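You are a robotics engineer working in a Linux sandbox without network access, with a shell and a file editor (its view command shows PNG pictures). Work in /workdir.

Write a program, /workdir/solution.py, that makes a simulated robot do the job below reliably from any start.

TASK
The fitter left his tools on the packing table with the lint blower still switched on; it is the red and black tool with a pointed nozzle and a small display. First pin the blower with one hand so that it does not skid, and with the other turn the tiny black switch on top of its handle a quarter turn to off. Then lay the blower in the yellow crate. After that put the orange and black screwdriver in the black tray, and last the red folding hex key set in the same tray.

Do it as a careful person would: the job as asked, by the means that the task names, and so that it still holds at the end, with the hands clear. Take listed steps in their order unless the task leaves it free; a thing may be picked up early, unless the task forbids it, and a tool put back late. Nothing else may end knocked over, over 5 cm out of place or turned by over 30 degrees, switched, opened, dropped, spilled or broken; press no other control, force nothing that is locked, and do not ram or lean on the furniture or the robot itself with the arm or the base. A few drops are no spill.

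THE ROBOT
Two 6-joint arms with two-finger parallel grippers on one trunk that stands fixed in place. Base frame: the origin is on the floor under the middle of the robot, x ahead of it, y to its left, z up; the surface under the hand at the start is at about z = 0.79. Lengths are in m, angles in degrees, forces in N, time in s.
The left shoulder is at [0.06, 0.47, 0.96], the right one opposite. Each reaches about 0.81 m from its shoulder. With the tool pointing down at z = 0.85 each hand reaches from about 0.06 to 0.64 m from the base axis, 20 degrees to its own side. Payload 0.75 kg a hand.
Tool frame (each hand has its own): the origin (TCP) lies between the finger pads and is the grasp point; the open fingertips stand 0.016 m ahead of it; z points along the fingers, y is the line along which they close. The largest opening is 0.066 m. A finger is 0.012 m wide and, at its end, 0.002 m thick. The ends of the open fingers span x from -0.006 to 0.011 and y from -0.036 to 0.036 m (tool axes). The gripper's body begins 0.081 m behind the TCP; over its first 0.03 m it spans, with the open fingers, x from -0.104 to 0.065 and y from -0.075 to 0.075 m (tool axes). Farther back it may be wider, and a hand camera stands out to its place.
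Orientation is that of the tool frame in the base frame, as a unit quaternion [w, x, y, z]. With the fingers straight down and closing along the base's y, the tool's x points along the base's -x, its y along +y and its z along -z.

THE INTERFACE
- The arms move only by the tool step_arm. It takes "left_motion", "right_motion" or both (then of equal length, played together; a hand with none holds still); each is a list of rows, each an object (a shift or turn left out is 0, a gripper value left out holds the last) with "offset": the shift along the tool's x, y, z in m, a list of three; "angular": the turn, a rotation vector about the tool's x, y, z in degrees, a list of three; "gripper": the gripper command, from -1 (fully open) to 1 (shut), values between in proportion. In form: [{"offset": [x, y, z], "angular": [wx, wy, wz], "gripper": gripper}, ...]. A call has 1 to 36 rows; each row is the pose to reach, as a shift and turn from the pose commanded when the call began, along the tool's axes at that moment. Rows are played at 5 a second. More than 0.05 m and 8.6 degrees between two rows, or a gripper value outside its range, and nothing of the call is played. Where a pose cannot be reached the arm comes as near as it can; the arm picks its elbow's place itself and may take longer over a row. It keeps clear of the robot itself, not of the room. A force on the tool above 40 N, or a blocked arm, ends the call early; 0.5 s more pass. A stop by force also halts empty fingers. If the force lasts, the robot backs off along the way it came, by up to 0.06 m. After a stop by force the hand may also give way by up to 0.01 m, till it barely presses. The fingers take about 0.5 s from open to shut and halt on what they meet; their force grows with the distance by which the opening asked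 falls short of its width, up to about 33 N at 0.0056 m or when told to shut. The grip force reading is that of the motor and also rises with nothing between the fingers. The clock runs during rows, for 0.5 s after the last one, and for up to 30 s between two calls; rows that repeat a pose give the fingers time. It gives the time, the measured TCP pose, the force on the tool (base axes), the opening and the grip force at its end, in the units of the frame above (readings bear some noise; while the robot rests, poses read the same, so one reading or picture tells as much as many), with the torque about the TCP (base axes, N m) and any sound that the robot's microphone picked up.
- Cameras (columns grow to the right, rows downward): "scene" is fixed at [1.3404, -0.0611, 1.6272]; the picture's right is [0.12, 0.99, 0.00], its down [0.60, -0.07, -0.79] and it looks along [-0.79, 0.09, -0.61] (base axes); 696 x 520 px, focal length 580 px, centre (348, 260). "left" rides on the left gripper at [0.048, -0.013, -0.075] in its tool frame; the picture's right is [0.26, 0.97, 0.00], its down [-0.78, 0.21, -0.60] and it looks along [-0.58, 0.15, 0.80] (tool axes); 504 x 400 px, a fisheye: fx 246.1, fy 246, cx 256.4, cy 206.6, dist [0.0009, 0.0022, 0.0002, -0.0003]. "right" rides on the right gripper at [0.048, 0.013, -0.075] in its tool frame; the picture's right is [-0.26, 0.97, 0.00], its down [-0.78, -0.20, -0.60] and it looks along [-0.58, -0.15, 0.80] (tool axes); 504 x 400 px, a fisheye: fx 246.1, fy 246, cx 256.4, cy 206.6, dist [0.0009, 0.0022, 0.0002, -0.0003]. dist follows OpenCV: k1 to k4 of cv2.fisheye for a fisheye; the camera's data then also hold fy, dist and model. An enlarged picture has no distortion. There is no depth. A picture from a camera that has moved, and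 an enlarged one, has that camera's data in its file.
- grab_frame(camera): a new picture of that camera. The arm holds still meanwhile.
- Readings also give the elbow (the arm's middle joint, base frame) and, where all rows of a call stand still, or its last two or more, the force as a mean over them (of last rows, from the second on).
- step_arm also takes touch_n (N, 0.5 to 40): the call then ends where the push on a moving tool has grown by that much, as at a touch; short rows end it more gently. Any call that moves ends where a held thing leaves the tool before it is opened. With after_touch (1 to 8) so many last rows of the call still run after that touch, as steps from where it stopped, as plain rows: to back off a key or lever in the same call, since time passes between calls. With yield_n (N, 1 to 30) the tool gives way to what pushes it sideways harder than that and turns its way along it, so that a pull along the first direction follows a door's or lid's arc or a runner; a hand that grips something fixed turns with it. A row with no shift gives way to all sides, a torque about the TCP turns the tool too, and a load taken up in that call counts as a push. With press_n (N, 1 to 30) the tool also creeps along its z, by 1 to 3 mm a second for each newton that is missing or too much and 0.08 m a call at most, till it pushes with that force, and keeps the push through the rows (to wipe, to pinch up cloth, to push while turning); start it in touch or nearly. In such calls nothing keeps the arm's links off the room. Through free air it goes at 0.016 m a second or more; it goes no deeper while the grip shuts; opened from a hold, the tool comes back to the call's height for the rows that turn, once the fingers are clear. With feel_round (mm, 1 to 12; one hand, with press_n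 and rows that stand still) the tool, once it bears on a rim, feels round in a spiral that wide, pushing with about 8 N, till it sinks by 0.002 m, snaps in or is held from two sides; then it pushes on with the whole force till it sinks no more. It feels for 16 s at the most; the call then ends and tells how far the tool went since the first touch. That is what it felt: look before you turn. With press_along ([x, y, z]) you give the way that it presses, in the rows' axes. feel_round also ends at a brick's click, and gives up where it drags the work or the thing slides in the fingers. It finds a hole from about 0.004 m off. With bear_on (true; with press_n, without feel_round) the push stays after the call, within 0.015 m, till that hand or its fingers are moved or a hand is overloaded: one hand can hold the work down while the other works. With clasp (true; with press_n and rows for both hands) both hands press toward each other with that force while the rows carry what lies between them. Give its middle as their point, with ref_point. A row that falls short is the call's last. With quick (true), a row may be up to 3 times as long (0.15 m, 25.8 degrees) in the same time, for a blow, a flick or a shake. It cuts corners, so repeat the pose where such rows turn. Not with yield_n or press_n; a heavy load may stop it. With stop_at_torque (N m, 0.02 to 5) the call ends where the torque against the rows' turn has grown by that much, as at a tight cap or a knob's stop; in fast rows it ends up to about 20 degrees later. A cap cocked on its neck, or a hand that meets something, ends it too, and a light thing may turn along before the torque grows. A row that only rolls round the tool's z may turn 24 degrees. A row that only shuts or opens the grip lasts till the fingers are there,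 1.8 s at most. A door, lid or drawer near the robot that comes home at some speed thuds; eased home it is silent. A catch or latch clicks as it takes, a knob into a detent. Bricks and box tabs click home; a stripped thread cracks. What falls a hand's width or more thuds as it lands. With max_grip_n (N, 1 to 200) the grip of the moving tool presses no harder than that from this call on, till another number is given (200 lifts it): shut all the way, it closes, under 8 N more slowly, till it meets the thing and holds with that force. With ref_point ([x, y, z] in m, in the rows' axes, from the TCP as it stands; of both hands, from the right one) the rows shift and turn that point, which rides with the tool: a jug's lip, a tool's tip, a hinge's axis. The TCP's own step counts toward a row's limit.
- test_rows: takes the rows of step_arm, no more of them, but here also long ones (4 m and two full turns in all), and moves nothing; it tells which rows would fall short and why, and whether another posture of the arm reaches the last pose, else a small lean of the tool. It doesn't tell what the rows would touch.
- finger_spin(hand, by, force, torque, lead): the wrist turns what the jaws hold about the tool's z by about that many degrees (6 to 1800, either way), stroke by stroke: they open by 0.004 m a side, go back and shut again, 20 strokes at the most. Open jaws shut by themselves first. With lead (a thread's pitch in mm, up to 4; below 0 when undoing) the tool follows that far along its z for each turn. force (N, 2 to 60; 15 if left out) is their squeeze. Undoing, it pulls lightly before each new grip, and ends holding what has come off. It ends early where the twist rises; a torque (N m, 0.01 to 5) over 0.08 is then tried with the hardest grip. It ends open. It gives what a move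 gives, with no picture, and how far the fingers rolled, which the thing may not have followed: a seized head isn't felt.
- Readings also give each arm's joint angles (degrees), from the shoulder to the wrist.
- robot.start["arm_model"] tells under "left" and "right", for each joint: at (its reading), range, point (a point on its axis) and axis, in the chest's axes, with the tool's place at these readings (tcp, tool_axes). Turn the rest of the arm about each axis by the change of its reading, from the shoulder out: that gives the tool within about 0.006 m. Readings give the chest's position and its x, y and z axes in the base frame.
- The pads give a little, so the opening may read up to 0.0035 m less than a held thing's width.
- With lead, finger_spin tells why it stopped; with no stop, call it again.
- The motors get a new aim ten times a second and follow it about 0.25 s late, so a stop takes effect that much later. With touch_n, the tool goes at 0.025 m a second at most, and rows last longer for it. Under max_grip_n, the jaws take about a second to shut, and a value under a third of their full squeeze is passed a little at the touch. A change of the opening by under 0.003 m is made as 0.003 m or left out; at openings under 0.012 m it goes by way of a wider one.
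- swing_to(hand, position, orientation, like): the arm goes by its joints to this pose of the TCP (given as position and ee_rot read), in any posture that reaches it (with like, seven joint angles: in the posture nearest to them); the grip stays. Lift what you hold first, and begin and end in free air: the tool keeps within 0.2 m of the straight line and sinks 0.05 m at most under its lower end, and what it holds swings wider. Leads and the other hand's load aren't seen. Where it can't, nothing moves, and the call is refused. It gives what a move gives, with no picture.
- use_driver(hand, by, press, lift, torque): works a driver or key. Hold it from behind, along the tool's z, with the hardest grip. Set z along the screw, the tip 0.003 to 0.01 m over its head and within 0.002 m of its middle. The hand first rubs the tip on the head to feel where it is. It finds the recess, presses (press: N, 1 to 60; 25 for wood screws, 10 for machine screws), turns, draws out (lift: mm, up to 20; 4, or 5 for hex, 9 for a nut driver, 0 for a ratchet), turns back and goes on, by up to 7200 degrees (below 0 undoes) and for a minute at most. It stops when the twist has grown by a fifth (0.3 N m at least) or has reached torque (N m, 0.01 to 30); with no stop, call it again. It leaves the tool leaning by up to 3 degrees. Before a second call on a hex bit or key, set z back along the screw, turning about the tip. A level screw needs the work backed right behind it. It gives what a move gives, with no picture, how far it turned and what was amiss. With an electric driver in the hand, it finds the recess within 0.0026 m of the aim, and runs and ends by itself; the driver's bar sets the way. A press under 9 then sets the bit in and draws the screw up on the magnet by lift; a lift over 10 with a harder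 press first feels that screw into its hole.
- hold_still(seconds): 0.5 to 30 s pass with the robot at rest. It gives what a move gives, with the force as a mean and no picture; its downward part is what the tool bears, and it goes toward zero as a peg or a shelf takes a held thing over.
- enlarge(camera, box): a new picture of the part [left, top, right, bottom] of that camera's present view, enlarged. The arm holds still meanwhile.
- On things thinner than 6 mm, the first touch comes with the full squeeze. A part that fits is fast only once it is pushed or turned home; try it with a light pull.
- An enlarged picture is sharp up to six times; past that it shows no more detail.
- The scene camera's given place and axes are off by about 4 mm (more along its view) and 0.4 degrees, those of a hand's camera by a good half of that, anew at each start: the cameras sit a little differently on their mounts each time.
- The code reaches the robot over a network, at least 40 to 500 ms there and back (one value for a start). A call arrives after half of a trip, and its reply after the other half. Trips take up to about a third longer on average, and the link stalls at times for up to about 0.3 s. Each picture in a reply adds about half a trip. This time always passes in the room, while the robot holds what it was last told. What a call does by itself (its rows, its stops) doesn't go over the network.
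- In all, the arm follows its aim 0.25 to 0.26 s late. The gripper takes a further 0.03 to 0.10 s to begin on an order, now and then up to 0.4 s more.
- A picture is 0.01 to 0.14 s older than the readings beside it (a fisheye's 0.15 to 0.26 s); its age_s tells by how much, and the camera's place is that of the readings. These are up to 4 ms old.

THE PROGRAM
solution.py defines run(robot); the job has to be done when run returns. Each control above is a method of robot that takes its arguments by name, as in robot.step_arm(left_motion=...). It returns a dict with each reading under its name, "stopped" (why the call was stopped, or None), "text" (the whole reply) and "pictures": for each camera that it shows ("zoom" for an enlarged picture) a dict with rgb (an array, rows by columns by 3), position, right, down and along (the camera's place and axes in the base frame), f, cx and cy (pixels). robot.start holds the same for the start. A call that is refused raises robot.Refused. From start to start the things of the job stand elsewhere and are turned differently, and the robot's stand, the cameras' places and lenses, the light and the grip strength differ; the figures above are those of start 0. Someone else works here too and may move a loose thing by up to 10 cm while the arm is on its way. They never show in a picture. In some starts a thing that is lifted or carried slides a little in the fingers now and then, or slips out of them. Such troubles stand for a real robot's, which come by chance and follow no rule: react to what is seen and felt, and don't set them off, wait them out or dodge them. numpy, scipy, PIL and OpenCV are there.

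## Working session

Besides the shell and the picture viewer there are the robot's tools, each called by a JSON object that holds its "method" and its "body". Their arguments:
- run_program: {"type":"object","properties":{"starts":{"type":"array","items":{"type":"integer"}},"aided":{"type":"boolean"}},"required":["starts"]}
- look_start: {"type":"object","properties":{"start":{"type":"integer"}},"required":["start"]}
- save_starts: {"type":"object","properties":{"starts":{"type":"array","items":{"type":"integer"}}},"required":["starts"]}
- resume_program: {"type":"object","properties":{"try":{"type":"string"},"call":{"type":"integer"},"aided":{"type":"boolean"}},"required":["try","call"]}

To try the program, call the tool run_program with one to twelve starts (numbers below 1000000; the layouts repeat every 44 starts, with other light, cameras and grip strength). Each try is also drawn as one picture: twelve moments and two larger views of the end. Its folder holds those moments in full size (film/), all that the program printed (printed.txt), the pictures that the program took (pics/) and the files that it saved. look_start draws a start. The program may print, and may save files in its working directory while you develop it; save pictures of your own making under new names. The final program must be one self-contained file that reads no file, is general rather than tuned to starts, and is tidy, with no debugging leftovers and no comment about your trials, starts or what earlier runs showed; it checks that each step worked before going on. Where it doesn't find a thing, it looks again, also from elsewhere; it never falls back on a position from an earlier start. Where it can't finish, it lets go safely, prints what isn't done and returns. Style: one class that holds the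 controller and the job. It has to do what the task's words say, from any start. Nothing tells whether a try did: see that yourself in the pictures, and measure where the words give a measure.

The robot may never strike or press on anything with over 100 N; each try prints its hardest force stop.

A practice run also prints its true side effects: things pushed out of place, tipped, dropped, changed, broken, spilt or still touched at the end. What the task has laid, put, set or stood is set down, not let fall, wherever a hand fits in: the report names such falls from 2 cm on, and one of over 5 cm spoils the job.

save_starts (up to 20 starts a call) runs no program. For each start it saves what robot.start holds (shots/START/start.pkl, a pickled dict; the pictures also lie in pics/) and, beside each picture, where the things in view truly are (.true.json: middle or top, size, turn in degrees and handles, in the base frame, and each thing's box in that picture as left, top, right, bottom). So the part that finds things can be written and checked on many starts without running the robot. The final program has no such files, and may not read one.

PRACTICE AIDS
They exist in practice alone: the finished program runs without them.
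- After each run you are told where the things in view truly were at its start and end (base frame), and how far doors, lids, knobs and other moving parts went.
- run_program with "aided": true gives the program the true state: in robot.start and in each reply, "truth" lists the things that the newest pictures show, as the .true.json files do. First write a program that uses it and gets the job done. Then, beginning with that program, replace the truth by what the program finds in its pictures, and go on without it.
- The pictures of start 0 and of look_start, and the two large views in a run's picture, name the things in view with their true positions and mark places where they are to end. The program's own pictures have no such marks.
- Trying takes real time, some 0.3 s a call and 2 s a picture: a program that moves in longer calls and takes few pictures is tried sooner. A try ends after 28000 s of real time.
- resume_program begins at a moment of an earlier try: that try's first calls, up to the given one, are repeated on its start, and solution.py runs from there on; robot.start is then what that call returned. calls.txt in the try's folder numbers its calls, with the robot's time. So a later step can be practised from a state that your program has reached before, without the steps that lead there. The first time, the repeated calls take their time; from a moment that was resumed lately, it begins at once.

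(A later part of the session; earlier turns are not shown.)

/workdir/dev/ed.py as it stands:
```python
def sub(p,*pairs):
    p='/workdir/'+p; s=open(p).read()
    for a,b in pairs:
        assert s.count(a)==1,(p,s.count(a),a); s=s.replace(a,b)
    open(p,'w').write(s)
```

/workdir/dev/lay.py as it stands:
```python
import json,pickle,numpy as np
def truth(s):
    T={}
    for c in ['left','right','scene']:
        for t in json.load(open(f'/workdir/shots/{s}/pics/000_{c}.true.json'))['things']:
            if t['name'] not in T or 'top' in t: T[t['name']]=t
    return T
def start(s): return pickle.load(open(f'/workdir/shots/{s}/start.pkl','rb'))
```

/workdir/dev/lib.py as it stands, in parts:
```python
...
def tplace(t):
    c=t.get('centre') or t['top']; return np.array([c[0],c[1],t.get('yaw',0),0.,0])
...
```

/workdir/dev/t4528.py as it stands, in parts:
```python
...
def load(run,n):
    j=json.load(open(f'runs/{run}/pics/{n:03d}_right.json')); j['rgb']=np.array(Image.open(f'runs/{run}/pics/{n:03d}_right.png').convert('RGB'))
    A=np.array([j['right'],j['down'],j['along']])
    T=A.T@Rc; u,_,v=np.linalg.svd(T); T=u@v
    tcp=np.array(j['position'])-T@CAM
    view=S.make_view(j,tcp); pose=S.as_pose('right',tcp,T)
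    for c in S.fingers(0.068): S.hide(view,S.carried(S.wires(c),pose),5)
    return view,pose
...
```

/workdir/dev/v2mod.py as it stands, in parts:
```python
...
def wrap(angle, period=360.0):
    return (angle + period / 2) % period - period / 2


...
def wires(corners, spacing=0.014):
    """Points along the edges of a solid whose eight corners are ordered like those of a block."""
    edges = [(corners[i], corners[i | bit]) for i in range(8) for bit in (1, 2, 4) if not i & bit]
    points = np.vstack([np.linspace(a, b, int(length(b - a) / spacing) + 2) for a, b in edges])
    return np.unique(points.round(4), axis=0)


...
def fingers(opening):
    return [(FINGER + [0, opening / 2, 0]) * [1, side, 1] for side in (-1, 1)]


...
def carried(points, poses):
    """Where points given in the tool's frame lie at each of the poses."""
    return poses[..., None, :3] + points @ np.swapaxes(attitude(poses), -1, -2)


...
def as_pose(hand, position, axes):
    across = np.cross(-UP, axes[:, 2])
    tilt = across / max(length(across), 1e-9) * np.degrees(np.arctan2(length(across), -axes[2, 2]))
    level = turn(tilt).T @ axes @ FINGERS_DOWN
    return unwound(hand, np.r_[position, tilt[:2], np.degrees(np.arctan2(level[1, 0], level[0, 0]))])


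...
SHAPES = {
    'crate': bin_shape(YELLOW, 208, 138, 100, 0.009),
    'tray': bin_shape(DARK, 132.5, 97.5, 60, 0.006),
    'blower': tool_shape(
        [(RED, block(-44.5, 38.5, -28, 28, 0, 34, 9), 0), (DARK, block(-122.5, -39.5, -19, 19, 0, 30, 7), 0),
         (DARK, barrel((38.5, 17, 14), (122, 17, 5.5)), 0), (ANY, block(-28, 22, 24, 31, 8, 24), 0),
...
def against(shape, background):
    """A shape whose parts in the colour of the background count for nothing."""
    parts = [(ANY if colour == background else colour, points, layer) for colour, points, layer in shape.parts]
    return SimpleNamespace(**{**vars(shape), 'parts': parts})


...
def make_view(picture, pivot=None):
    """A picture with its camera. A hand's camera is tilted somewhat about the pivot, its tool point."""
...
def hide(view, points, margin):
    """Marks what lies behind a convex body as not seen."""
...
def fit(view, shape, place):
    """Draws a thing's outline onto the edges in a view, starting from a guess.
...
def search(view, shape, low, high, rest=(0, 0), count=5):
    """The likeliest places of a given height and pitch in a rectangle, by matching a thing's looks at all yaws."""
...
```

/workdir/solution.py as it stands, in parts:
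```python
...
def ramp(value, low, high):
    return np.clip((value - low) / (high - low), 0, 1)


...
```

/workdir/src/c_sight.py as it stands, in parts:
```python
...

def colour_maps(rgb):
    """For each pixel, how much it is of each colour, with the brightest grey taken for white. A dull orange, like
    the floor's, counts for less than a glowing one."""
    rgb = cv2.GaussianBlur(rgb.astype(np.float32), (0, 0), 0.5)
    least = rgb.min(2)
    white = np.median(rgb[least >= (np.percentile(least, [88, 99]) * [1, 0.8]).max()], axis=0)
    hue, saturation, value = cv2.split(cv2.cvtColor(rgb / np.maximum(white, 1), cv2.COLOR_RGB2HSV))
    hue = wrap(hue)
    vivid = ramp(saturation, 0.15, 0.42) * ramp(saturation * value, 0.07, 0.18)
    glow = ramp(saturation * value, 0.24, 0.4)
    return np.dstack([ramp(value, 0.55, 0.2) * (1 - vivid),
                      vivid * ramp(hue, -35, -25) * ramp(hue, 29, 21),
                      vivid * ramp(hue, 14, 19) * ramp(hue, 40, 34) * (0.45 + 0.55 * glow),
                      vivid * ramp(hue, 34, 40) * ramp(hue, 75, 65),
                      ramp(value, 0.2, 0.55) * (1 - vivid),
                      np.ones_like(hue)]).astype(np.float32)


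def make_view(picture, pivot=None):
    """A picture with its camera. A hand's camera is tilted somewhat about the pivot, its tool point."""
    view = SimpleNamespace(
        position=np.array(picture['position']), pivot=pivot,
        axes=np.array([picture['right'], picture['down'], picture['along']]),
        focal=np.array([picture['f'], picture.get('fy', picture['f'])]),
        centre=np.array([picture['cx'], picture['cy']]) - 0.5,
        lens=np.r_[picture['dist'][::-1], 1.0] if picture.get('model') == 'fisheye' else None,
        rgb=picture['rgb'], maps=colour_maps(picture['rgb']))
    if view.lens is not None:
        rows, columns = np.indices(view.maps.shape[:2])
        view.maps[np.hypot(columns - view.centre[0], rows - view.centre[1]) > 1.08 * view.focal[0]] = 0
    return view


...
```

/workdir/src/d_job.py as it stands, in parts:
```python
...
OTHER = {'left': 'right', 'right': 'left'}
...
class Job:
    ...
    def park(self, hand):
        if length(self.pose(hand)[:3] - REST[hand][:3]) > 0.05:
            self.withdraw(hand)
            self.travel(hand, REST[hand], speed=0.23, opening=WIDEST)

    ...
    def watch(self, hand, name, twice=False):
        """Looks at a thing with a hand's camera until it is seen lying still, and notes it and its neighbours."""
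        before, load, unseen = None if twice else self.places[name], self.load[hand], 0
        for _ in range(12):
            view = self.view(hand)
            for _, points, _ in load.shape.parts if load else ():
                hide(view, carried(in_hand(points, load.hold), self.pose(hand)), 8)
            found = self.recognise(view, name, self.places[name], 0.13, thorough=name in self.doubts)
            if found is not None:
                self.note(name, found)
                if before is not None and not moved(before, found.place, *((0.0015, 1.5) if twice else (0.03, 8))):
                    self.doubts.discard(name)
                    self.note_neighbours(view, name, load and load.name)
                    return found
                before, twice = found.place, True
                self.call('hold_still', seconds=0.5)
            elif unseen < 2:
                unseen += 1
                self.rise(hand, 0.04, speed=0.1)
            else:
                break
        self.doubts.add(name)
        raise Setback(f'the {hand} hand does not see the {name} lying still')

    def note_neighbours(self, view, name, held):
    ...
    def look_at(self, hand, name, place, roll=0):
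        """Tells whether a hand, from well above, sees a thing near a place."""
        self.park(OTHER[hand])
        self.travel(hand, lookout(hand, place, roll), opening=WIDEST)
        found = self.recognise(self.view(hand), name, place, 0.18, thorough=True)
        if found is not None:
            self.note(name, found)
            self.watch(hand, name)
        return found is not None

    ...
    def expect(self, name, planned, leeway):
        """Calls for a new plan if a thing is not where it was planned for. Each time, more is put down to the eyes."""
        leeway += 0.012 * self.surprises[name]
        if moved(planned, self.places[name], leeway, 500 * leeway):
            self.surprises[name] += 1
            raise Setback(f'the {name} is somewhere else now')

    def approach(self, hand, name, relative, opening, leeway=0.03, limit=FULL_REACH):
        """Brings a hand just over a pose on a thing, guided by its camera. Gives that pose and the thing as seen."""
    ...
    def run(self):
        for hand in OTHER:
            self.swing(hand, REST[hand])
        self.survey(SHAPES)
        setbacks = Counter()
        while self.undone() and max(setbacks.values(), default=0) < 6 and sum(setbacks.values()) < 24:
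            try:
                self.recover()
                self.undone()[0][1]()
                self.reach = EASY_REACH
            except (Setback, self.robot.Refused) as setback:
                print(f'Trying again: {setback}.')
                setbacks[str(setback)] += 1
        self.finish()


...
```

```bash
cd /workdir && echo "approach rises in dev logs:"; grep -l "approach/watch/rise" runs/*/log.txt | tr '\n' ' '; echo; ls runs/*/log.txt | wc -l; cat > dev/t_or2.py <<'EOF'
import sys,glob,pickle,json,os,re
os.environ['OMP_NUM_THREADS']='1'; os.environ['OPENBLAS_NUM_THREADS']='1'
import numpy as np
sys.path[:0]=['/workdir','/workdir/dev']
from PIL import Image
import v2mod as A, solution as B
from lay import truth, tplace, NAMES
from multiprocessing import Pool
import cv2; cv2.setNumThreads(1)
CAM=np.array([0.048,0.013,-0.075]); Rc=np.array([[-0.26,0.97,0],[-0.78,-0.2,-0.6],[-0.58,-0.15,0.8]])
def pic(f):
    j=json.load(open(f)); j['rgb']=np.array(Image.open(f[:-4]+'png').convert('RGB')); return j
def one(run):
    s=int(re.search(r'start(\d+)',run).group(1))%44; T=truth(s); sd=tplace(T[NAMES['screwdriver']]); tray=tplace(T[NAMES['tray']]); out=[]
    sc=sorted(glob.glob(run+'/pics/*_scene.json'))[1]; zs=sorted(glob.glob(run+'/pics/00*_zoom.json'))
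    r=[]
    for S in (A,B):
        v=S.make_view(pic(sc)); sh=S.against(S.SHAPES['screwdriver'],S.PALE)
        fs=sorted((S.fit(v,sh,p) for p in S.search(v,sh,*S.WORK_AREA)),key=lambda f:-f.match-0.2*f.visible)
        k=next((k for k,f in enumerate(fs) if np.hypot(*(f.place[:2]-sd[:2]))<0.03 and abs(S.wrap(f.place[2]-sd[2]))<20),-1)
        z=max((S.fit(S.make_view(pic(q)),sh,fs[max(k,0)].place) for q in zs),key=lambda f:f.match*(f.visible>.3))
        r+=[z.match,z.visible,*z.place[:4],k]
    out.append((sc,2,0,*r))
    for f in sorted(glob.glob(run+'/pics/*_right.json'))[3::3]:
        j=json.load(open(f)); pos=np.array(j['position'])
        for inside,c in ((0,sd),(1,tray)):
            if np.hypot(*(pos[:2]-c[:2]))>0.17: continue
            j=pic(f); M=np.array([j['right'],j['down'],j['along']]).T@Rc; u,_,w=np.linalg.svd(M); M=u@w; tcp=pos-M@CAM; r=[]
            for S in (A,B):
                v=S.make_view(j,tcp); P=S.as_pose('right',tcp,M)
                for q in S.fingers(0.06): S.hide(v,S.carried(S.wires(q),P),5)
                sh=S.against(S.SHAPES['screwdriver'],S.DARK if inside else S.PALE)
                fs=[S.fit(v,sh,p) for p in S.search(v,sh,c[:2]-0.07,c[:2]+0.07,count=3)]
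                g=max(fs,key=lambda f:(f.match+0.2*f.visible)*(f.visible>.25),default=None)
                r+=[g.match*(g.visible>.25),g.visible,*g.place[:4],0] if g else [0]*7
            out.append((f,inside,tcp[2],*r))
    return out
if __name__=='__main__':
    runs=sorted(glob.glob('runs/04[2345]_start*'))
    with Pool(2) as pool: R=[x for o in pool.map(one,runs,1) for x in o]
    pickle.dump(R,open('dev/t_or2.pkl','wb'))
    M=np.array([r[1:] for r in R],float)
    for ins in (0,1,2):
        m=M[M[:,0]==ins]; a,b=m[:,2:9],m[:,9:16]; ok=(a[:,0]>.75)&(b[:,0]>.64)
        print('kind',ins,len(m),'found old/new',(a[:,0]>.64).sum(),(b[:,0]>.64).sum(),'match old',np.percentile(a[ok,0],[1,5,50]).round(2),'new',np.percentile(b[ok,0],[1,5,50]).round(2),
          'dxy',np.percentile(1000*np.hypot(*(a[ok,2:4]-b[ok,2:4]).T),[50,95,100]).round(1),'dz',np.percentile(1000*(b[ok,5]-a[ok,5]),[1,50,99]).round(1),'z old',np.median(1000*a[ok,5]).round(1),'rank!=0',(a[:,6]!=0).sum(),(b[:,6]!=0).sum())
    for r in sorted((r for r in R if max(r[3],r[10])>.64),key=lambda r:r[10]-r[3])[:8]: print(r[0],r[1],'%.2f v%.2f -> %.2f v%.2f'%(r[3],r[4],r[10],r[11]))
EOF
time timeout 570 python3 dev/t_or2.py
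```

```text
approach rises in dev logs:
runs/032_start1101/log.txt runs/046_start4528/log.txt 
122Traceback (most recent call last):
  File "/workdir/dev/t_or2.py", line 7, in <module>
    from lay import truth, tplace, NAMES
ImportError: cannot import name 'tplace' from 'lay' (/workdir/dev/lay.py)

real	0m0.621s
user	0m0.500s
sys	0m0.062s
```

```bash
cd /workdir && sed -i 's/^from lay import truth, tplace, NAMES/from lib import truth, tplace, NAMES/' dev/t_or2.py && grep -n "def tplace\|def truth\|^NAMES" dev/*.py; time timeout 575 python3 dev/t_or2.py
```

```text
dev/lay.py:2:def truth(s):
dev/lib.py:5:NAMES={'blower':'lint blower','screwdriver':'cross screwdriver','hex key set':'hex key set','crate':'steamed yarn crate','tray':'condensate tray'}
dev/lib.py:6:def tplace(t):Traceback (most recent call last):
  File "/workdir/dev/t_or2.py", line 7, in <module>
    from lib import truth, tplace, NAMES
ImportError: cannot import name 'truth' from 'lib' (/workdir/dev/lib.py)

real	0m0.707s
user	0m0.579s
sys	0m0.066s
```

```bash
cd /workdir && sed -i 's/^from lib import truth, tplace, NAMES/from lib import tplace, NAMES\nfrom lay import truth/' dev/t_or2.py && time timeout 1500 python3 dev/t_or2.py
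```

```text
kind 0 213 found old/new 71 84 match old [0.82 0.88 0.98] new [0.88 0.92 0.97] dxy [ 1.2  9.  12.6] dz [-1.8 -0.8  0.5] z old -0.5 rank!=0 0 0
kind 1 144 found old/new 75 75 match old [0.79 0.8  0.89] new [0.82 0.84 0.94] dxy [0.8 2.9 3.9] dz [-2.6 -1.6  0.4] z old 5.1 rank!=0 0 0
kind 2 44 found old/new 42 42 match old [0.8  0.83 0.93] new [0.82 0.84 0.93] dxy [4.8 8.7 9. ] dz [-7.8 -4.3 -0.7] z old 1.9 rank!=0 1 5
runs/045_start4530/pics/159_right.json 0 0.71 v0.28 -> 0.35 v0.38
runs/043_start4455/pics/003_scene.json 2 0.86 v0.99 -> 0.83 v0.99
runs/045_start4527/pics/003_scene.json 2 0.93 v0.89 -> 0.91 v0.90
runs/043_start4473/pics/003_scene.json 2 0.97 v1.00 -> 0.95 v1.00
runs/044_start4494/pics/152_right.json 1 0.94 v1.00 -> 0.91 v1.00
runs/044_start4512/pics/132_right.json 0 0.97 v1.00 -> 0.95 v1.00
runs/045_start4526/pics/143_right.json 1 0.89 v1.00 -> 0.88 v1.00
runs/042_start4422/pics/003_scene.json 2 0.99 v1.00 -> 0.97 v1.00
real	3m36.199s
user	6m53.352s
sys	0m5.693s
```

```bash
cd /workdir && cat > dev/t_or3.py <<'EOF'
import sys; sys.path[:0]=['/workdir/dev']
from t_or2 import *
R=pickle.load(open('dev/t_or2.pkl','rb'))
def sdof(f): return tplace(truth(int(re.search(r'start(\d+)',f).group(1))%44)[NAMES['screwdriver']])
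for r in R:
    if r[1]==0 and r[10]>.64 and r[3]<=.64: print(r[0][5:],'%.2f -> %.2f v%.2f'%(r[3],r[10],r[11]),np.round((np.array(r[12:15])-sdof(r[0])[:3])*[1000,1000,1]))
for r in R:
    if r[1]==2 and (r[9] or r[16] or r[10]<.64):
        sd=sdof(r[0]); print(r[0][5:],'rank',r[9],r[16],'zoom %.2f %.2f'%(r[3],r[10]))
        for S in (A,B):
            v=S.make_view(pic(r[0])); sh=S.against(S.SHAPES['screwdriver'],S.PALE)
            fs=sorted((S.fit(v,sh,p) for p in S.search(v,sh,*S.WORK_AREA)),key=lambda f:-f.match-0.2*f.visible)
            print('    ',' | '.join('m%.2f v%.2f d%.0f a%.0f'%(f.match,f.visible,1000*np.hypot(*(f.place[:2]-sd[:2])),S.wrap(f.place[2]-sd[2])) for f in fs[:3]))
EOF
python3 dev/t_or3.py
```

```text
044_start4506/pics/019_right.json 0.53 -> 0.66 v0.51 [  9.   5. 366.]
045_start4528/pics/146_right.json 0.57 -> 0.95 v1.00 [  2.  -7. 363.]
045_start4528/pics/153_right.json 0.60 -> 0.96 v1.00 [  3. -18.   2.]
045_start4528/pics/160_right.json 0.57 -> 0.96 v1.00 [  3. -17.   2.]
045_start4528/pics/176_right.json 0.57 -> 0.92 v1.00 [  1. -44. 363.]
045_start4528/pics/183_right.json 0.49 -> 0.87 v1.00 [ -4. -22.   4.]
045_start4528/pics/188_right.json 0.54 -> 0.93 v1.00 [  4. -21.   4.]
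045_start4528/pics/195_right.json 0.49 -> 0.94 v1.00 [  1. -16.   5.]
045_start4528/pics/207_right.json 0.59 -> 0.90 v1.00 [ -1. -42. 363.]
045_start4528/pics/214_right.json 0.49 -> 0.95 v1.00 [  2. -24.   4.]
045_start4528/pics/219_right.json 0.51 -> 0.94 v0.99 [  4. -20.   4.]
045_start4528/pics/226_right.json 0.47 -> 0.96 v1.00 [  1. -15.   5.]
045_start4528/pics/238_right.json 0.47 -> 0.94 v0.74 [-0. -8.  6.]
045_start4528/pics/250_right.json 0.53 -> 0.91 v1.00 [  1. -30.   4.]
042_start4401/pics/003_scene.json rank 0 -1 zoom 0.48 0.27
     m0.58 v0.84 d15 a1 | m0.16 v1.00 d601 a-131 | m0.12 v0.94 d581 a167
     m0.16 v1.00 d600 a-130 | m0.14 v1.00 d571 a66 | m0.12 v0.94 d581 a167
042_start4407/pics/003_scene.json rank -1 -1 zoom 0.49 0.52
     m0.79 v1.00 d111 a-180 | m0.77 v1.00 d41 a-0 | m0.31 v0.85 d913 a-4
     m0.70 v1.00 d127 a-180 | m0.70 v1.00 d40 a0 | m0.19 v0.92 d107 a119
043_start4446/pics/003_scene.json rank 0 2 zoom 0.82 0.86
     m0.82 v1.00 d8 a-1 | m0.81 v1.00 d6 a-1 | m0.82 v0.86 d97 a178
     m0.84 v0.86 d102 a176 | m0.84 v0.86 d97 a177 | m0.81 v1.00 d2 a-1
043_start4455/pics/003_scene.json rank 0 1 zoom 0.86 0.83
     m0.81 v1.00 d18 a-2 | m0.55 v1.00 d92 a177 | m0.50 v0.65 d1148 a-126
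     m0.77 v1.00 d34 a-1 | m0.76 v1.00 d25 a-2 | m0.61 v1.00 d81 a-180
043_start4464/pics/003_scene.json rank 0 -1 zoom 0.93 0.94
     m0.82 v1.00 d22 a1 | m0.73 v1.00 d101 a177 | m0.72 v1.00 d108 a177
     m0.81 v1.00 d34 a1 | m0.72 v1.00 d106 a177 | m0.72 v1.00 d111 a177
```

```bash
cd /workdir && python3 - <<'EOF'
import sys; sys.path.insert(0,'dev')
from ed import sub
sub('src/c_sight.py',
("def colour_maps(rgb):","def colour_maps(rgb, close):"),
('''with the brightest grey taken for white. A dull orange, like
    the floor's, counts for less than a glowing one."""''',
'''with the brightest grey taken for white. From close up,
    a dull orange like the floor's counts for less than a glowing one."""'''),
("    glow = ramp(saturation * value, 0.24, 0.4)\n","    glow = ramp(saturation * value, 0.24, 0.4) if close else 1\n"),
("maps=colour_maps(picture['rgb']))","maps=colour_maps(picture['rgb'], close=pivot is not None))"))
sub('src/d_job.py',
("""        self.park(OTHER[hand])
        goal, found = self.approach(hand, name, plan.grip, plan.opening, limit=plan.limit)
""","""        self.park(OTHER[hand])
        self.failed_grips[name].append(plan.grip)
        goal, found = self.approach(hand, name, plan.grip, plan.opening, limit=plan.limit)
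"""),
("""        self.doubts.add(name)
        self.failed_grips[name].append(plan.grip)
""","""        self.doubts.add(name)
"""),
("""            self.surprises[name] += 1
""","""            self.surprises[name] += 1
            self.failed_grips[name].clear()
"""))
EOF
./build.sh final; diff dev/final_v2.py solution.py; ./build.sh
```

```text
1376 solution.py
336,337c336,338
< def colour_maps(rgb):
<     """For each pixel, how much it is of each colour, with the brightest grey taken for white."""
---
> def colour_maps(rgb, close):
>     """For each pixel, how much it is of each colour, with the brightest grey taken for white. From close up,
>     a dull orange like the floor's counts for less than a glowing one."""
343a345
>     glow = ramp(saturation * value, 0.24, 0.4) if close else 1
346c348
<                       vivid * ramp(hue, 14, 19) * ramp(hue, 40, 34),
---
>                       vivid * ramp(hue, 14, 19) * ramp(hue, 40, 34) * (0.45 + 0.55 * glow),
360c362
<         rgb=picture['rgb'], maps=colour_maps(picture['rgb']))
---
>         rgb=picture['rgb'], maps=colour_maps(picture['rgb'], close=pivot is not None))
1122a1125
>             self.failed_grips[name].clear()
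1143a1147
>         self.failed_grips[name].append(plan.grip)
1148d1151
<         self.failed_grips[name].append(plan.grip)
1442 solution.py
```

{"method": "run_program", "body": {"starts": [4528,4572,4616,4660], "aided": true}}

```text
start 4528: the program ran to its end; ended at 508 s after 259 calls; force stops 0; side effects: none; picture: runs/047_start4528/film.png
truly, at the start (base frame, m): lint blower middle [0.441, -0.163, 0.807], turned -91.0 degrees; lint blower switch middle [0.442, -0.081, 0.835], turned to 90.0 degrees (shut 0.0, open 90.0); steamed yarn crate top [0.412, 0.269, 0.794], turned -42.0 degrees; cross screwdriver middle [0.293, -0.437, 0.805], turned 10.0 degrees; condensate tray top [0.535, -0.662, 0.794], turned 147.0 degrees; hex key set middle [0.553, -0.356, 0.804], turned -50.0 degrees; steamed yarn crate middle [0.412, 0.269, 0.84], turned -42.0 degrees; condensate tray middle [0.535, -0.662, 0.82], turned 147.0 degrees; wax ring middle [0.65, -0.196, 0.798], turned -90.0 degrees
truly, at the end (base frame, m): lint blower middle [0.437, 0.265, 0.811], turned -43.0 degrees; lint blower switch middle [0.376, 0.32, 0.839], turned to 0.0 degrees (shut 0.0, open 90.0); steamed yarn crate top [0.412, 0.269, 0.794], turned -42.0 degrees; cross screwdriver middle [0.549, -0.647, 0.809], turned -20.0 degrees; condensate tray top [0.535, -0.669, 0.794], turned 148.0 degrees; hex key set middle [0.545, -0.716, 0.808], turned -19.0 degrees; steamed yarn crate middle [0.412, 0.269, 0.84], turned -42.0 degrees
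truly, parts that move: lint blower switch turns from 0 (shut) to 90 (open) degrees: 90 at the start, -0 to 90 on the way, 0 at the end
Trying again: the blower slipped out of the right hand.
Trying again: the blower slipped out of the right hand.
Trying again: the blower slipped out of the left hand.
Trying again: the blower slipped out of the left hand.
Trying again: the blower slipped out of the left hand.
Trying again: the screwdriver slipped out of the right hand.
Done.
t508

start 4572: the program ran to its end; ended at 311 s after 165 calls; force stops 0; side effects: none; picture: runs/047_start4572/film.png
truly, at the start (base frame, m): lint blower middle [0.441, -0.163, 0.807], turned -91.0 degrees; lint blower switch middle [0.442, -0.081, 0.835], turned to 90.0 degrees (shut 0.0, open 90.0); steamed yarn crate top [0.412, 0.269, 0.794], turned -42.0 degrees; cross screwdriver middle [0.293, -0.437, 0.805], turned 10.0 degrees; condensate tray top [0.535, -0.662, 0.794], turned 147.0 degrees; hex key set middle [0.553, -0.356, 0.804], turned -50.0 degrees; steamed yarn crate middle [0.412, 0.269, 0.84], turned -42.0 degrees; condensate tray middle [0.535, -0.662, 0.82], turned 147.0 degrees; wax ring middle [0.65, -0.196, 0.798], turned -90.0 degrees
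truly, at the end (base frame, m): lint blower middle [0.437, 0.262, 0.811], turned -43.0 degrees; lint blower switch middle [0.377, 0.318, 0.839], turned to 0.0 degrees (shut 0.0, open 90.0); steamed yarn crate top [0.412, 0.269, 0.794], turned -42.0 degrees; cross screwdriver middle [0.553, -0.637, 0.809], turned -20.0 degrees; condensate tray top [0.535, -0.665, 0.794], turned 147.0 degrees; hex key set middle [0.547, -0.713, 0.808], turned -21.0 degrees; steamed yarn crate middle [0.412, 0.269, 0.84], turned -42.0 degrees
truly, parts that move: lint blower switch turns from 0 (shut) to 90 (open) degrees: 90 at the start, -0 to 90 on the way, 0 at the end
Trying again: the blower is somewhere else now.
Done.
t311

start 4616: the program ran to its end; ended at 294 s after 154 calls; force stops 0; side effects: none; picture: runs/047_start4616/film.png
truly, at the start (base frame, m): lint blower middle [0.441, -0.163, 0.807], turned -91.0 degrees; lint blower switch middle [0.442, -0.081, 0.835], turned to 90.0 degrees (shut 0.0, open 90.0); steamed yarn crate top [0.412, 0.269, 0.794], turned -42.0 degrees; cross screwdriver middle [0.293, -0.437, 0.805], turned 10.0 degrees; condensate tray top [0.535, -0.662, 0.794], turned 147.0 degrees; hex key set middle [0.553, -0.356, 0.804], turned -50.0 degrees; steamed yarn crate middle [0.412, 0.269, 0.84], turned -42.0 degrees; condensate tray middle [0.535, -0.662, 0.82], turned 147.0 degrees; wax ring middle [0.65, -0.196, 0.798], turned -90.0 degrees
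truly, at the end (base frame, m): lint blower middle [0.438, 0.266, 0.811], turned -42.0 degrees; lint blower switch middle [0.377, 0.321, 0.839], turned to 0.0 degrees (shut 0.0, open 90.0); steamed yarn crate top [0.412, 0.269, 0.794], turned -42.0 degrees; cross screwdriver middle [0.552, -0.638, 0.809], turned -20.0 degrees; condensate tray top [0.535, -0.664, 0.794], turned 147.0 degrees; hex key set middle [0.548, -0.714, 0.808], turned -19.0 degrees; steamed yarn crate middle [0.412, 0.269, 0.84], turned -42.0 degrees
truly, parts that move: lint blower switch turns from 0 (shut) to 90 (open) degrees: 90 at the start, -0 to 90 on the way, 0 at the end
Trying again: the blower is somewhere else now.
Done.
t294

start 4660: the program ran to its end; ended at 272 s after 153 calls; force stops 0; side effects: none; picture: runs/047_start4660/film.png
truly, at the start (base frame, m): lint blower middle [0.441, -0.163, 0.807], turned -91.0 degrees; lint blower switch middle [0.442, -0.081, 0.835], turned to 90.0 degrees (shut 0.0, open 90.0); steamed yarn crate top [0.412, 0.269, 0.794], turned -42.0 degrees; cross screwdriver middle [0.293, -0.437, 0.805], turned 10.0 degrees; condensate tray top [0.535, -0.662, 0.794], turned 147.0 degrees; hex key set middle [0.553, -0.356, 0.804], turned -50.0 degrees; steamed yarn crate middle [0.412, 0.269, 0.84], turned -42.0 degrees; condensate tray middle [0.535, -0.662, 0.82], turned 147.0 degrees; wax ring middle [0.65, -0.196, 0.798], turned -90.0 degrees
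truly, at the end (base frame, m): lint blower middle [0.439, 0.263, 0.811], turned -42.0 degrees; lint blower switch middle [0.378, 0.319, 0.839], turned to 0.0 degrees (shut 0.0, open 90.0); steamed yarn crate top [0.412, 0.269, 0.794], turned -42.0 degrees; cross screwdriver middle [0.552, -0.638, 0.809], turned -19.0 degrees; condensate tray top [0.534, -0.667, 0.794], turned 147.0 degrees; hex key set middle [0.546, -0.716, 0.808], turned -20.0 degrees; steamed yarn crate middle [0.412, 0.269, 0.84], turned -42.0 degrees
truly, parts that move: lint blower switch turns from 0 (shut) to 90 (open) degrees: 90 at the start, -0 to 90 on the way, 0 at the end
Done.
t272
```

```bash
cd /workdir && grep -B4 "slipped" runs/047_start4528/log.txt | grep -v "^--" | sed -E 's/(stow|switch_off|arrange)\///g; s/Tz[-0-9.]+ //' | cut -c1-150; grep -h "recognise.*screwdriver" runs/047_start4528/log.txt | sed -n 1,14p | cut -c1-120
```

```text
23 t40.1 pick/grasp/set_fingers R 2 [444 -143 811][-4 -3 91] F[-0 0 5] w55.8/28 
24 t43.1 pick/move R 8 [442 -146 842][-5 -1 90] F[-2 -2 -15] w55.8/29  err[-2.4 -3.3 -13.8]
   review_hold #25 sag10 hold[-16 0 52][-0 1 -180] truetilt 1
26 t48.9 put_aside/carry/travel/move R 15 [441 -146 906][-5 -2 90] F[3 3 1] w0.0/23 STOP the held thing left the tool; the commanded p
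!! the blower slipped out of the right hand
40 t71.8 pick/grasp/set_fingers R 2 [440 -150 809][-5 -3 93] F[1 1 7] w55.8/29 
41 t74.3 pick/move R 8 [437 -152 843][-6 -3 93] F[-1 -1 -14] w55.8/29  err[-2.2 -1.9 -11.2]
   review_hold #42 sag10 hold[-15 0 25][-0 -0 180] truetilt 1
43 t80.6 put_aside/carry/travel/move R 14 [348 -68 883][-2 -1 91] F[6 9 1] w0.0/22 STOP the held thing left the tool; the commanded p
!! the blower slipped out of the right hand
116 t223.9 pick/grasp/settle/move L 4 [302 -24 847][-6 -1 -93] F[-6 10 3] w65.8/0  err[0.8 -0.7 1.6]
117 t226.2 pick/grasp/settle/move L 7 [301 -29 813][-6 -1 -93] F[-2 3 4] w65.8/0  err[-0.1 -2.8 1.3]
118 t227.7 pick/grasp/set_fingers L 2 [301 -30 813][-6 -1 -94] F[4 -8 8] w55.8/29 
119 t230.6 pick/move L 8 [300 -29 855][-6 -1 -94] F[-0 2 -0] w0.0/22 STOP the held thing left the tool; the commanded p
!! the blower slipped out of the left hand
132 t254.3 pick/grasp/settle/move L 5 [299 -15 845][-8 1 86] F[-2 3 -7] w65.8/0  err[-0.5 0.7 0.6]
133 t256.8 pick/grasp/settle/move L 8 [299 -20 811][-8 1 86] F[-2 6 4] w65.8/0  err[-0.3 0.5 0.8]
134 t258.3 pick/grasp/set_fingers L 2 [299 -20 811][-8 1 86] F[-0 3 6] w55.8/28 
135 t261.7 pick/move L 8 [298 -22 856][-8 1 86] F[1 -2 0] w0.0/23 STOP the held thing left the tool; the commanded p
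!! the blower slipped out of the left hand
149 t287.2 pick/grasp/set_fingers L 2 [301 -9 811][-9 -2 -92] F[-9 19 2] w55.8/29 
150 t289.7 pick/move L 8 [298 -6 844][-7 -1 -92] F[0 2 -14] w55.8/29  err[-2.7 2.6 -12.1]
   review_hold #151 sag10 hold[-28 0 22][0 -10 0] truetilt 1
152 t295.5 carry/travel/move L 19 [303 5 930][-9 -2 -90] F[-2 3 -1] w0.0/23 STOP the held thing left the tool; the commanded p
!! the blower slipped out of the left hand
   recognise #197 screwdriver [296.0 -444.2 13.1 -6.4] tilt[0.0 0.8] m0.95 v1.00 err[3.0 -7.2 3.1]
198 t395.2 pick/grasp/settle/move R 8 [243 -459 808][-2 8 12] F[4 2 14] w55.5/0  err[0.7 -2.0 0.0]
199 t396.6 pick/grasp/set_fingers R 2 [243 -459 807][-2 8 12] F[3 1 11] w32.3/29 
200 t399.4 pick/move R 8 [240 -460 850][-2 9 13] F[-0 2 -2] w0.0/23 STOP the held thing left the tool; the commanded p
!! the screwdriver slipped out of the right hand
   recognise #186 screwdriver [295.3 -462.4 10.5 -4.7] tilt[-1.3 -0.9] m0.98 v1.00 err[2.3 -25.4 0.5]
   recognise #187 screwdriver [298.0 -469.1 10.3 -4.7] tilt[0.7 -0.1] m0.99 v1.00 err[5.0 -32.1 0.3]
   recognise #189 screwdriver [297.2 -456.1 11.7 -8.0] tilt[0.5 1.9] m0.94 v1.00 err[4.2 -19.1 1.7]
   recognise #191 screwdriver [294.3 -444.1 13.1 -7.3] tilt[0.4 1.4] m0.93 v0.91 err[1.3 -7.1 3.1]
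   recognise #193 screwdriver [294.1 -443.6 13.1 -7.2] tilt[-0.2 1.2] m0.94 v0.90 err[1.1 -6.6 3.1]
   recognise #195 screwdriver [295.9 -444.1 13.1 -6.4] tilt[-0.1 0.8] m0.95 v1.00 err[2.9 -7.1 3.1]
   recognise #197 screwdriver [296.0 -444.2 13.1 -6.4] tilt[0.0 0.8] m0.95 v1.00 err[3.0 -7.2 3.1]
   recognise #204 screwdriver [288.3 -462.2 15.4 -5.6] tilt[-0.7 -0.3] m0.97 v1.00 err[2.3 -29.2 0.4]
   recognise #205 screwdriver [290.9 -465.1 15.3 -7.6] tilt[0.1 0.6] m0.99 v1.00 err[4.9 -32.1 0.3]
   recognise #207 screwdriver [289.1 -452.9 16.7 -9.4] tilt[0.5 2.4] m0.95 v0.97 err[3.1 -19.9 1.7]
   recognise #209 screwdriver [286.5 -441.0 18.2 -8.0] tilt[-0.3 1.7] m0.95 v0.99 err[0.5 -8.0 3.2]
   recognise #211 screwdriver [286.5 -440.6 18.2 -7.7] tilt[-0.7 1.7] m0.96 v1.00 err[0.5 -7.6 3.2]
   recognise #213 screwdriver [288.5 -440.6 18.3 -6.9] tilt[-1.0 1.0] m0.95 v0.98 err[2.5 -7.6 3.3]
   recognise #215 screwdriver [288.4 -440.6 18.3 -7.0] tilt[-1.0 1.0] m0.95 v0.98 err[2.4 -7.6 3.3]
```

```bash
cd /workdir && python3 - <<'EOF'
import sys; sys.path.insert(0,'dev')
from ed import sub
sub('src/d_job.py',("max(setbacks.values(), default=0) < 6 and sum(setbacks.values()) < 24","max(setbacks.values(), default=0) < 8 and sum(setbacks.values()) < 30"))
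EOF
./build.sh final; cp solution.py dev/final_v3.py; md5sum solution.py; awk 'length>120' solution.py | wc -l; grep -c "DEV TAIL\|truth\|open(" solution.py; python3 -m pyflakes solution.py 2>&1 | head -5
```

```text
1376 solution.py
27d7f0561ba7bc4ceadff2e08c3684dd  solution.py
0
0
python3.13: No module named pyflakes
```

{"method": "run_program", "body": {"starts": [5016,5017,5018,5019,5020,5021,5022,5023,5024,5025,5026]}}

```text
start 5016: the program ran to its end; ended at 283 s after 152 calls; force stops 0; side effects: none; picture: runs/048_start5016/film.png
truly, at the start (base frame, m): lint blower middle [0.411, 0.072, 0.807], turned -46.0 degrees; lint blower switch middle [0.354, 0.131, 0.835], turned to 90.0 degrees (shut 0.0, open 90.0); steamed yarn crate top [0.491, 0.564, 0.794], turned -160.0 degrees; cross screwdriver middle [0.264, -0.153, 0.805], turned -117.0 degrees; condensate tray top [0.573, -0.315, 0.794], turned -72.0 degrees; hex key set middle [0.599, -0.054, 0.804], turned -30.0 degrees
truly, at the end (base frame, m): lint blower middle [0.477, 0.549, 0.811], turned 21.0 degrees; lint blower switch middle [0.4, 0.52, 0.839], turned to 0.0 degrees (shut 0.0, open 90.0); steamed yarn crate top [0.492, 0.564, 0.794], turned -160.0 degrees; cross screwdriver middle [0.543, -0.327, 0.809], turned 124.0 degrees; condensate tray top [0.576, -0.313, 0.794], turned -72.0 degrees; hex key set middle [0.59, -0.27, 0.808], turned -56.0 degrees
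truly, parts that move: lint blower switch turns from 0 (shut) to 90 (open) degrees: 90 at the start, -0 to 90 on the way, 0 at the end
Trying again: the blower is somewhere else now.
Done.

start 5017: the program ran to its end; ended at 235 s after 130 calls; force stops 0; side effects: none; picture: runs/048_start5017/film.png
truly, at the start (base frame, m): lint blower middle [0.464, 0.063, 0.807], turned -31.0 degrees; lint blower switch middle [0.393, 0.105, 0.835], turned to 90.0 degrees (shut 0.0, open 90.0); steamed yarn crate top [0.515, 0.399, 0.794], turned -88.0 degrees; cross screwdriver middle [0.343, -0.519, 0.805], turned 103.0 degrees; condensate tray top [0.511, -0.538, 0.794], turned -89.0 degrees; hex key set middle [0.685, -0.243, 0.804], turned -138.0 degrees; condensate tray middle [0.511, -0.538, 0.82], turned -89.0 degrees; wax ring middle [0.65, -0.087, 0.798], turned -90.0 degrees
truly, at the end (base frame, m): lint blower middle [0.53, 0.379, 0.811], turned -90.0 degrees; lint blower switch middle [0.529, 0.462, 0.839], turned to 0.0 degrees (shut 0.0, open 90.0); steamed yarn crate top [0.515, 0.399, 0.794], turned -88.0 degrees; cross screwdriver middle [0.478, -0.535, 0.809], turned 107.0 degrees; condensate tray top [0.511, -0.538, 0.794], turned -89.0 degrees; hex key set middle [0.532, -0.475, 0.808], turned -101.0 degrees
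truly, parts that move: lint blower switch turns from 0 (shut) to 90 (open) degrees: 90 at the start, -0 to 90 on the way, 0 at the end
Done.

start 5018: the program ran to its end; ended at 252 s after 128 calls; force stops 0; side effects: none; picture: runs/048_start5018/film.png
truly, at the start (base frame, m): lint blower middle [0.468, -0.015, 0.807], turned -34.0 degrees; lint blower switch middle [0.4, 0.031, 0.835], turned to 90.0 degrees (shut 0.0, open 90.0); steamed yarn crate top [0.495, 0.423, 0.794], turned 170.0 degrees; cross screwdriver middle [0.3, -0.221, 0.805], turned 31.0 degrees; condensate tray top [0.405, -0.51, 0.794], turned 62.0 degrees; hex key set middle [0.58, -0.177, 0.804], turned 135.0 degrees; condensate tray middle [0.405, -0.51, 0.82], turned 62.0 degrees; wax ring middle [0.65, -0.032, 0.798], turned -90.0 degrees
truly, at the end (base frame, m): lint blower middle [0.522, 0.454, 0.811], turned 5.0 degrees; lint blower switch middle [0.44, 0.447, 0.839], turned to 0.0 degrees (shut 0.0, open 90.0); steamed yarn crate top [0.495, 0.423, 0.794], turned 170.0 degrees; cross screwdriver middle [0.376, -0.494, 0.809], turned 78.0 degrees; condensate tray top [0.405, -0.51, 0.794], turned 62.0 degrees; hex key set middle [0.441, -0.489, 0.808], turned 78.0 degrees
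truly, parts that move: lint blower switch turns from 0 (shut) to 90 (open) degrees: 90 at the start, -0 to 90 on the way, 0 at the end
Done.

start 5019: the program ran to its end; ended at 362 s after 153 calls; force stops 0; side effects: none; picture: runs/048_start5019/film.png
truly, at the start (base frame, m): lint blower middle [0.45, -0.079, 0.807], turned -23.0 degrees; lint blower switch middle [0.373, -0.048, 0.835], turned to 90.0 degrees (shut 0.0, open 90.0); steamed yarn crate top [0.521, 0.268, 0.794], turned -55.0 degrees; cross screwdriver middle [0.33, -0.533, 0.805], turned -117.0 degrees; condensate tray top [0.584, -0.572, 0.794], turned -30.0 degrees; hex key set middle [0.603, -0.307, 0.804], turned 29.0 degrees; steamed yarn crate middle [0.521, 0.268, 0.84], turned -55.0 degrees
truly, at the end (base frame, m): lint blower middle [0.543, 0.257, 0.811], turned -55.0 degrees; lint blower switch middle [0.496, 0.324, 0.839], turned to 0.0 degrees (shut 0.0, open 90.0); steamed yarn crate top [0.521, 0.268, 0.794], turned -55.0 degrees; cross screwdriver middle [0.603, -0.544, 0.809], turned -13.0 degrees; condensate tray top [0.585, -0.572, 0.794], turned -30.0 degrees; hex key set middle [0.617, -0.614, 0.808], turned -31.0 degrees; steamed yarn crate middle [0.521, 0.268, 0.84], turned -55.0 degrees
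truly, parts that move: lint blower switch turns from 0 (shut) to 90 (open) degrees: 90 at the start, -0 to 90 on the way, 0 at the end
Trying again: the blower is somewhere else now.
Done.

start 5020: the program ran to its end; ended at 232 s after 143 calls; force stops 0; side effects: none; picture: runs/048_start5020/film.png
truly, at the start (base frame, m): lint blower middle [0.419, -0.025, 0.807], turned -103.0 degrees; lint blower switch middle [0.437, 0.056, 0.835], turned to 90.0 degrees (shut 0.0, open 90.0); steamed yarn crate top [0.45, 0.311, 0.794], turned -174.0 degrees; cross screwdriver middle [0.316, -0.302, 0.805], turned -54.0 degrees; condensate tray top [0.463, -0.53, 0.794], turned -173.0 degrees; hex key set middle [0.485, -0.312, 0.804], turned 31.0 degrees; condensate tray middle [0.463, -0.53, 0.82], turned -173.0 degrees; steamed yarn crate middle [0.45, 0.311, 0.84], turned -174.0 degrees; wax ring middle [0.65, -0.086, 0.798], turned -90.0 degrees
truly, at the end (base frame, m): lint blower middle [0.458, 0.282, 0.811], turned -160.0 degrees; lint blower switch middle [0.535, 0.311, 0.839], turned to 0.0 degrees (shut 0.0, open 90.0); steamed yarn crate top [0.45, 0.311, 0.794], turned -174.0 degrees; cross screwdriver middle [0.46, -0.496, 0.809], turned 22.0 degrees; condensate tray top [0.464, -0.53, 0.794], turned -173.0 degrees; hex key set middle [0.5, -0.55, 0.808], turned 23.0 degrees; steamed yarn crate middle [0.45, 0.311, 0.84], turned -174.0 degrees
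truly, parts that move: lint blower switch turns from 0 (shut) to 90 (open) degrees: 90 at the start, -0 to 90 on the way, 0 at the end
Trying again: the screwdriver slipped out of the right hand.
Done.

start 5021: the program ran to its end; ended at 307 s after 146 calls; force stops 0; side effects: none; picture: runs/048_start5021/film.png
truly, at the start (base frame, m): lint blower middle [0.433, 0.069, 0.807], turned -141.0 degrees; lint blower switch middle [0.497, 0.12, 0.835], turned to 90.0 degrees (shut 0.0, open 90.0); steamed yarn crate top [0.435, 0.529, 0.794], turned -57.0 degrees; cross screwdriver middle [0.324, -0.294, 0.805], turned -125.0 degrees; condensate tray top [0.591, -0.357, 0.794], turned 19.0 degrees; hex key set middle [0.632, -0.078, 0.804], turned 57.0 degrees
truly, at the end (base frame, m): lint blower middle [0.457, 0.518, 0.811], turned 122.0 degrees; lint blower switch middle [0.501, 0.448, 0.839], turned to 0.0 degrees (shut 0.0, open 90.0); steamed yarn crate top [0.435, 0.529, 0.794], turned -57.0 degrees; cross screwdriver middle [0.581, -0.324, 0.809], turned -177.0 degrees; condensate tray top [0.591, -0.357, 0.794], turned 19.0 degrees; hex key set middle [0.567, -0.389, 0.808], turned 2.0 degrees
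truly, parts that move: lint blower switch turns from 0 (shut) to 90 (open) degrees: 90 at the start, -0 to 90 on the way, 0 at the end
Done.

start 5022: the program ran to its end; ended at 290 s after 161 calls; force stops 0; side effects: none; picture: runs/048_start5022/film.png
truly, at the start (base frame, m): lint blower middle [0.431, -0.232, 0.807], turned -86.0 degrees; lint blower switch middle [0.425, -0.15, 0.835], turned to 90.0 degrees (shut 0.0, open 90.0); steamed yarn crate top [0.447, 0.3, 0.794], turned -37.0 degrees; cross screwdriver middle [0.275, -0.34, 0.805], turned 118.0 degrees; condensate tray top [0.526, -0.561, 0.794], turned -4.0 degrees; hex key set middle [0.573, -0.296, 0.804], turned 65.0 degrees; steamed yarn crate middle [0.447, 0.3, 0.84], turned -37.0 degrees; condensate tray middle [0.526, -0.561, 0.82], turned -4.0 degrees
truly, at the end (base frame, m): lint blower middle [0.473, 0.299, 0.811], turned -37.0 degrees; lint blower switch middle [0.407, 0.349, 0.839], turned to 0.0 degrees (shut 0.0, open 90.0); steamed yarn crate top [0.447, 0.3, 0.794], turned -37.0 degrees; cross screwdriver middle [0.525, -0.595, 0.809], turned -19.0 degrees; condensate tray top [0.527, -0.561, 0.794], turned -4.0 degrees; hex key set middle [0.578, -0.548, 0.808], turned -5.0 degrees; steamed yarn crate middle [0.447, 0.3, 0.84], turned -37.0 degrees
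truly, parts that move: lint blower switch turns from 0 (shut) to 90 (open) degrees: 90 at the start, 0 to 90 on the way, 0 at the end
Trying again: the blower is somewhere else now.
Done.

start 5023: the program ran to its end; ended at 290 s after 154 calls; force stops 0; side effects: none; picture: runs/048_start5023/film.png
truly, at the start (base frame, m): lint blower middle [0.412, -0.029, 0.807], turned -54.0 degrees; lint blower switch middle [0.363, 0.037, 0.835], turned to 90.0 degrees (shut 0.0, open 90.0); steamed yarn crate top [0.495, 0.4, 0.794], turned 151.0 degrees; cross screwdriver middle [0.309, -0.4, 0.805], turned 92.0 degrees; condensate tray top [0.579, -0.542, 0.794], turned 46.0 degrees; hex key set middle [0.573, -0.252, 0.804], turned 165.0 degrees; condensate tray middle [0.579, -0.542, 0.82], turned 46.0 degrees
truly, at the end (base frame, m): lint blower middle [0.522, 0.4, 0.811], turned -30.0 degrees; lint blower switch middle [0.45, 0.441, 0.839], turned to 0.0 degrees (shut 0.0, open 90.0); steamed yarn crate top [0.495, 0.4, 0.794], turned 151.0 degrees; cross screwdriver middle [0.553, -0.518, 0.809], turned 61.0 degrees; condensate tray top [0.58, -0.542, 0.794], turned 46.0 degrees; hex key set middle [0.624, -0.532, 0.808], turned 62.0 degrees
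truly, parts that move: lint blower switch turns from 0 (shut) to 90 (open) degrees: 90 at the start, -0 to 90 on the way, 0 at the end
Trying again: the blower is somewhere else now.
Done.

start 5024: the program ran to its end; ended at 334 s after 170 calls; force stops 0; side effects: none; picture: runs/048_start5024/film.png
truly, at the start (base frame, m): lint blower middle [0.428, -0.241, 0.807], turned -82.0 degrees; lint blower switch middle [0.417, -0.159, 0.835], turned to 90.0 degrees (shut 0.0, open 90.0); steamed yarn crate top [0.469, 0.281, 0.794], turned 148.0 degrees; cross screwdriver middle [0.306, -0.539, 0.805], turned 113.0 degrees; condensate tray top [0.527, -0.575, 0.794], turned -89.0 degrees; hex key set middle [0.623, -0.281, 0.804], turned -114.0 degrees; steamed yarn crate middle [0.469, 0.281, 0.84], turned 148.0 degrees
truly, at the end (base frame, m): lint blower middle [0.493, 0.279, 0.811], turned -32.0 degrees; lint blower switch middle [0.423, 0.323, 0.839], turned to 0.0 degrees (shut 0.0, open 90.0); steamed yarn crate top [0.468, 0.279, 0.794], turned 148.0 degrees; cross screwdriver middle [0.501, -0.578, 0.809], turned 108.0 degrees; condensate tray top [0.527, -0.575, 0.794], turned -89.0 degrees; hex key set middle [0.556, -0.527, 0.808], turned 107.0 degrees; steamed yarn crate middle [0.468, 0.279, 0.84], turned 148.0 degrees
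truly, parts that move: lint blower switch turns from 0 (shut) to 90 (open) degrees: 90 at the start, -0 to 90 on the way, 0 at the end
Trying again: the blower is somewhere else now.
Done.

start 5025: the program ran to its end; ended at 354 s after 162 calls; force stops 0; side effects: none; picture: runs/048_start5025/film.png
truly, at the start (base frame, m): lint blower middle [0.513, 0.071, 0.807], turned -94.0 degrees; lint blower switch middle [0.519, 0.154, 0.835], turned to 90.0 degrees (shut 0.0, open 90.0); steamed yarn crate top [0.403, 0.515, 0.794], turned -89.0 degrees; cross screwdriver middle [0.364, -0.103, 0.805], turned -86.0 degrees; condensate tray top [0.493, -0.448, 0.794], turned -174.0 degrees; hex key set middle [0.675, -0.184, 0.804], turned -162.0 degrees; steamed yarn crate middle [0.403, 0.515, 0.84], turned -89.0 degrees; condensate tray middle [0.493, -0.448, 0.82], turned -174.0 degrees
truly, at the end (base frame, m): lint blower middle [0.427, 0.502, 0.811], turned -73.0 degrees; lint blower switch middle [0.403, 0.581, 0.839], turned to 0.0 degrees (shut 0.0, open 90.0); steamed yarn crate top [0.403, 0.515, 0.794], turned -89.0 degrees; cross screwdriver middle [0.499, -0.466, 0.809], turned -158.0 degrees; condensate tray top [0.495, -0.443, 0.794], turned -174.0 degrees; hex key set middle [0.449, -0.41, 0.808], turned -158.0 degrees
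truly, parts that move: lint blower switch turns from 0 (shut) to 90 (open) degrees: 90 at the start, -0 to 90 on the way, 0 at the end
Trying again: the hex key set slipped out of the right hand.
Done.

start 5026: the program ran to its end; ended at 314 s after 137 calls; force stops 0; side effects: none; picture: runs/048_start5026/film.png
truly, at the start (base frame, m): lint blower middle [0.427, 0.173, 0.807], turned -27.0 degrees; lint blower switch middle [0.353, 0.21, 0.835], turned to 90.0 degrees (shut 0.0, open 90.0); steamed yarn crate top [0.443, 0.584, 0.794], turned 112.0 degrees; cross screwdriver middle [0.366, -0.097, 0.805], turned 87.0 degrees; condensate tray top [0.599, -0.33, 0.794], turned -27.0 degrees; hex key set middle [0.445, -0.092, 0.804], turned 63.0 degrees
truly, at the end (base frame, m): lint blower middle [0.453, 0.589, 0.811], turned 112.0 degrees; lint blower switch middle [0.483, 0.512, 0.839], turned to 0.0 degrees (shut 0.0, open 90.0); steamed yarn crate top [0.443, 0.584, 0.794], turned 112.0 degrees; cross screwdriver middle [0.618, -0.297, 0.809], turned -11.0 degrees; condensate tray top [0.6, -0.33, 0.794], turned -27.0 degrees; hex key set middle [0.625, -0.355, 0.808], turned 4.0 degrees
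truly, parts that move: lint blower switch turns from 0 (shut) to 90 (open) degrees: 90 at the start, -0 to 90 on the way, 0 at the end
Trying again: the hex key set is somewhere else now.
Done.
```

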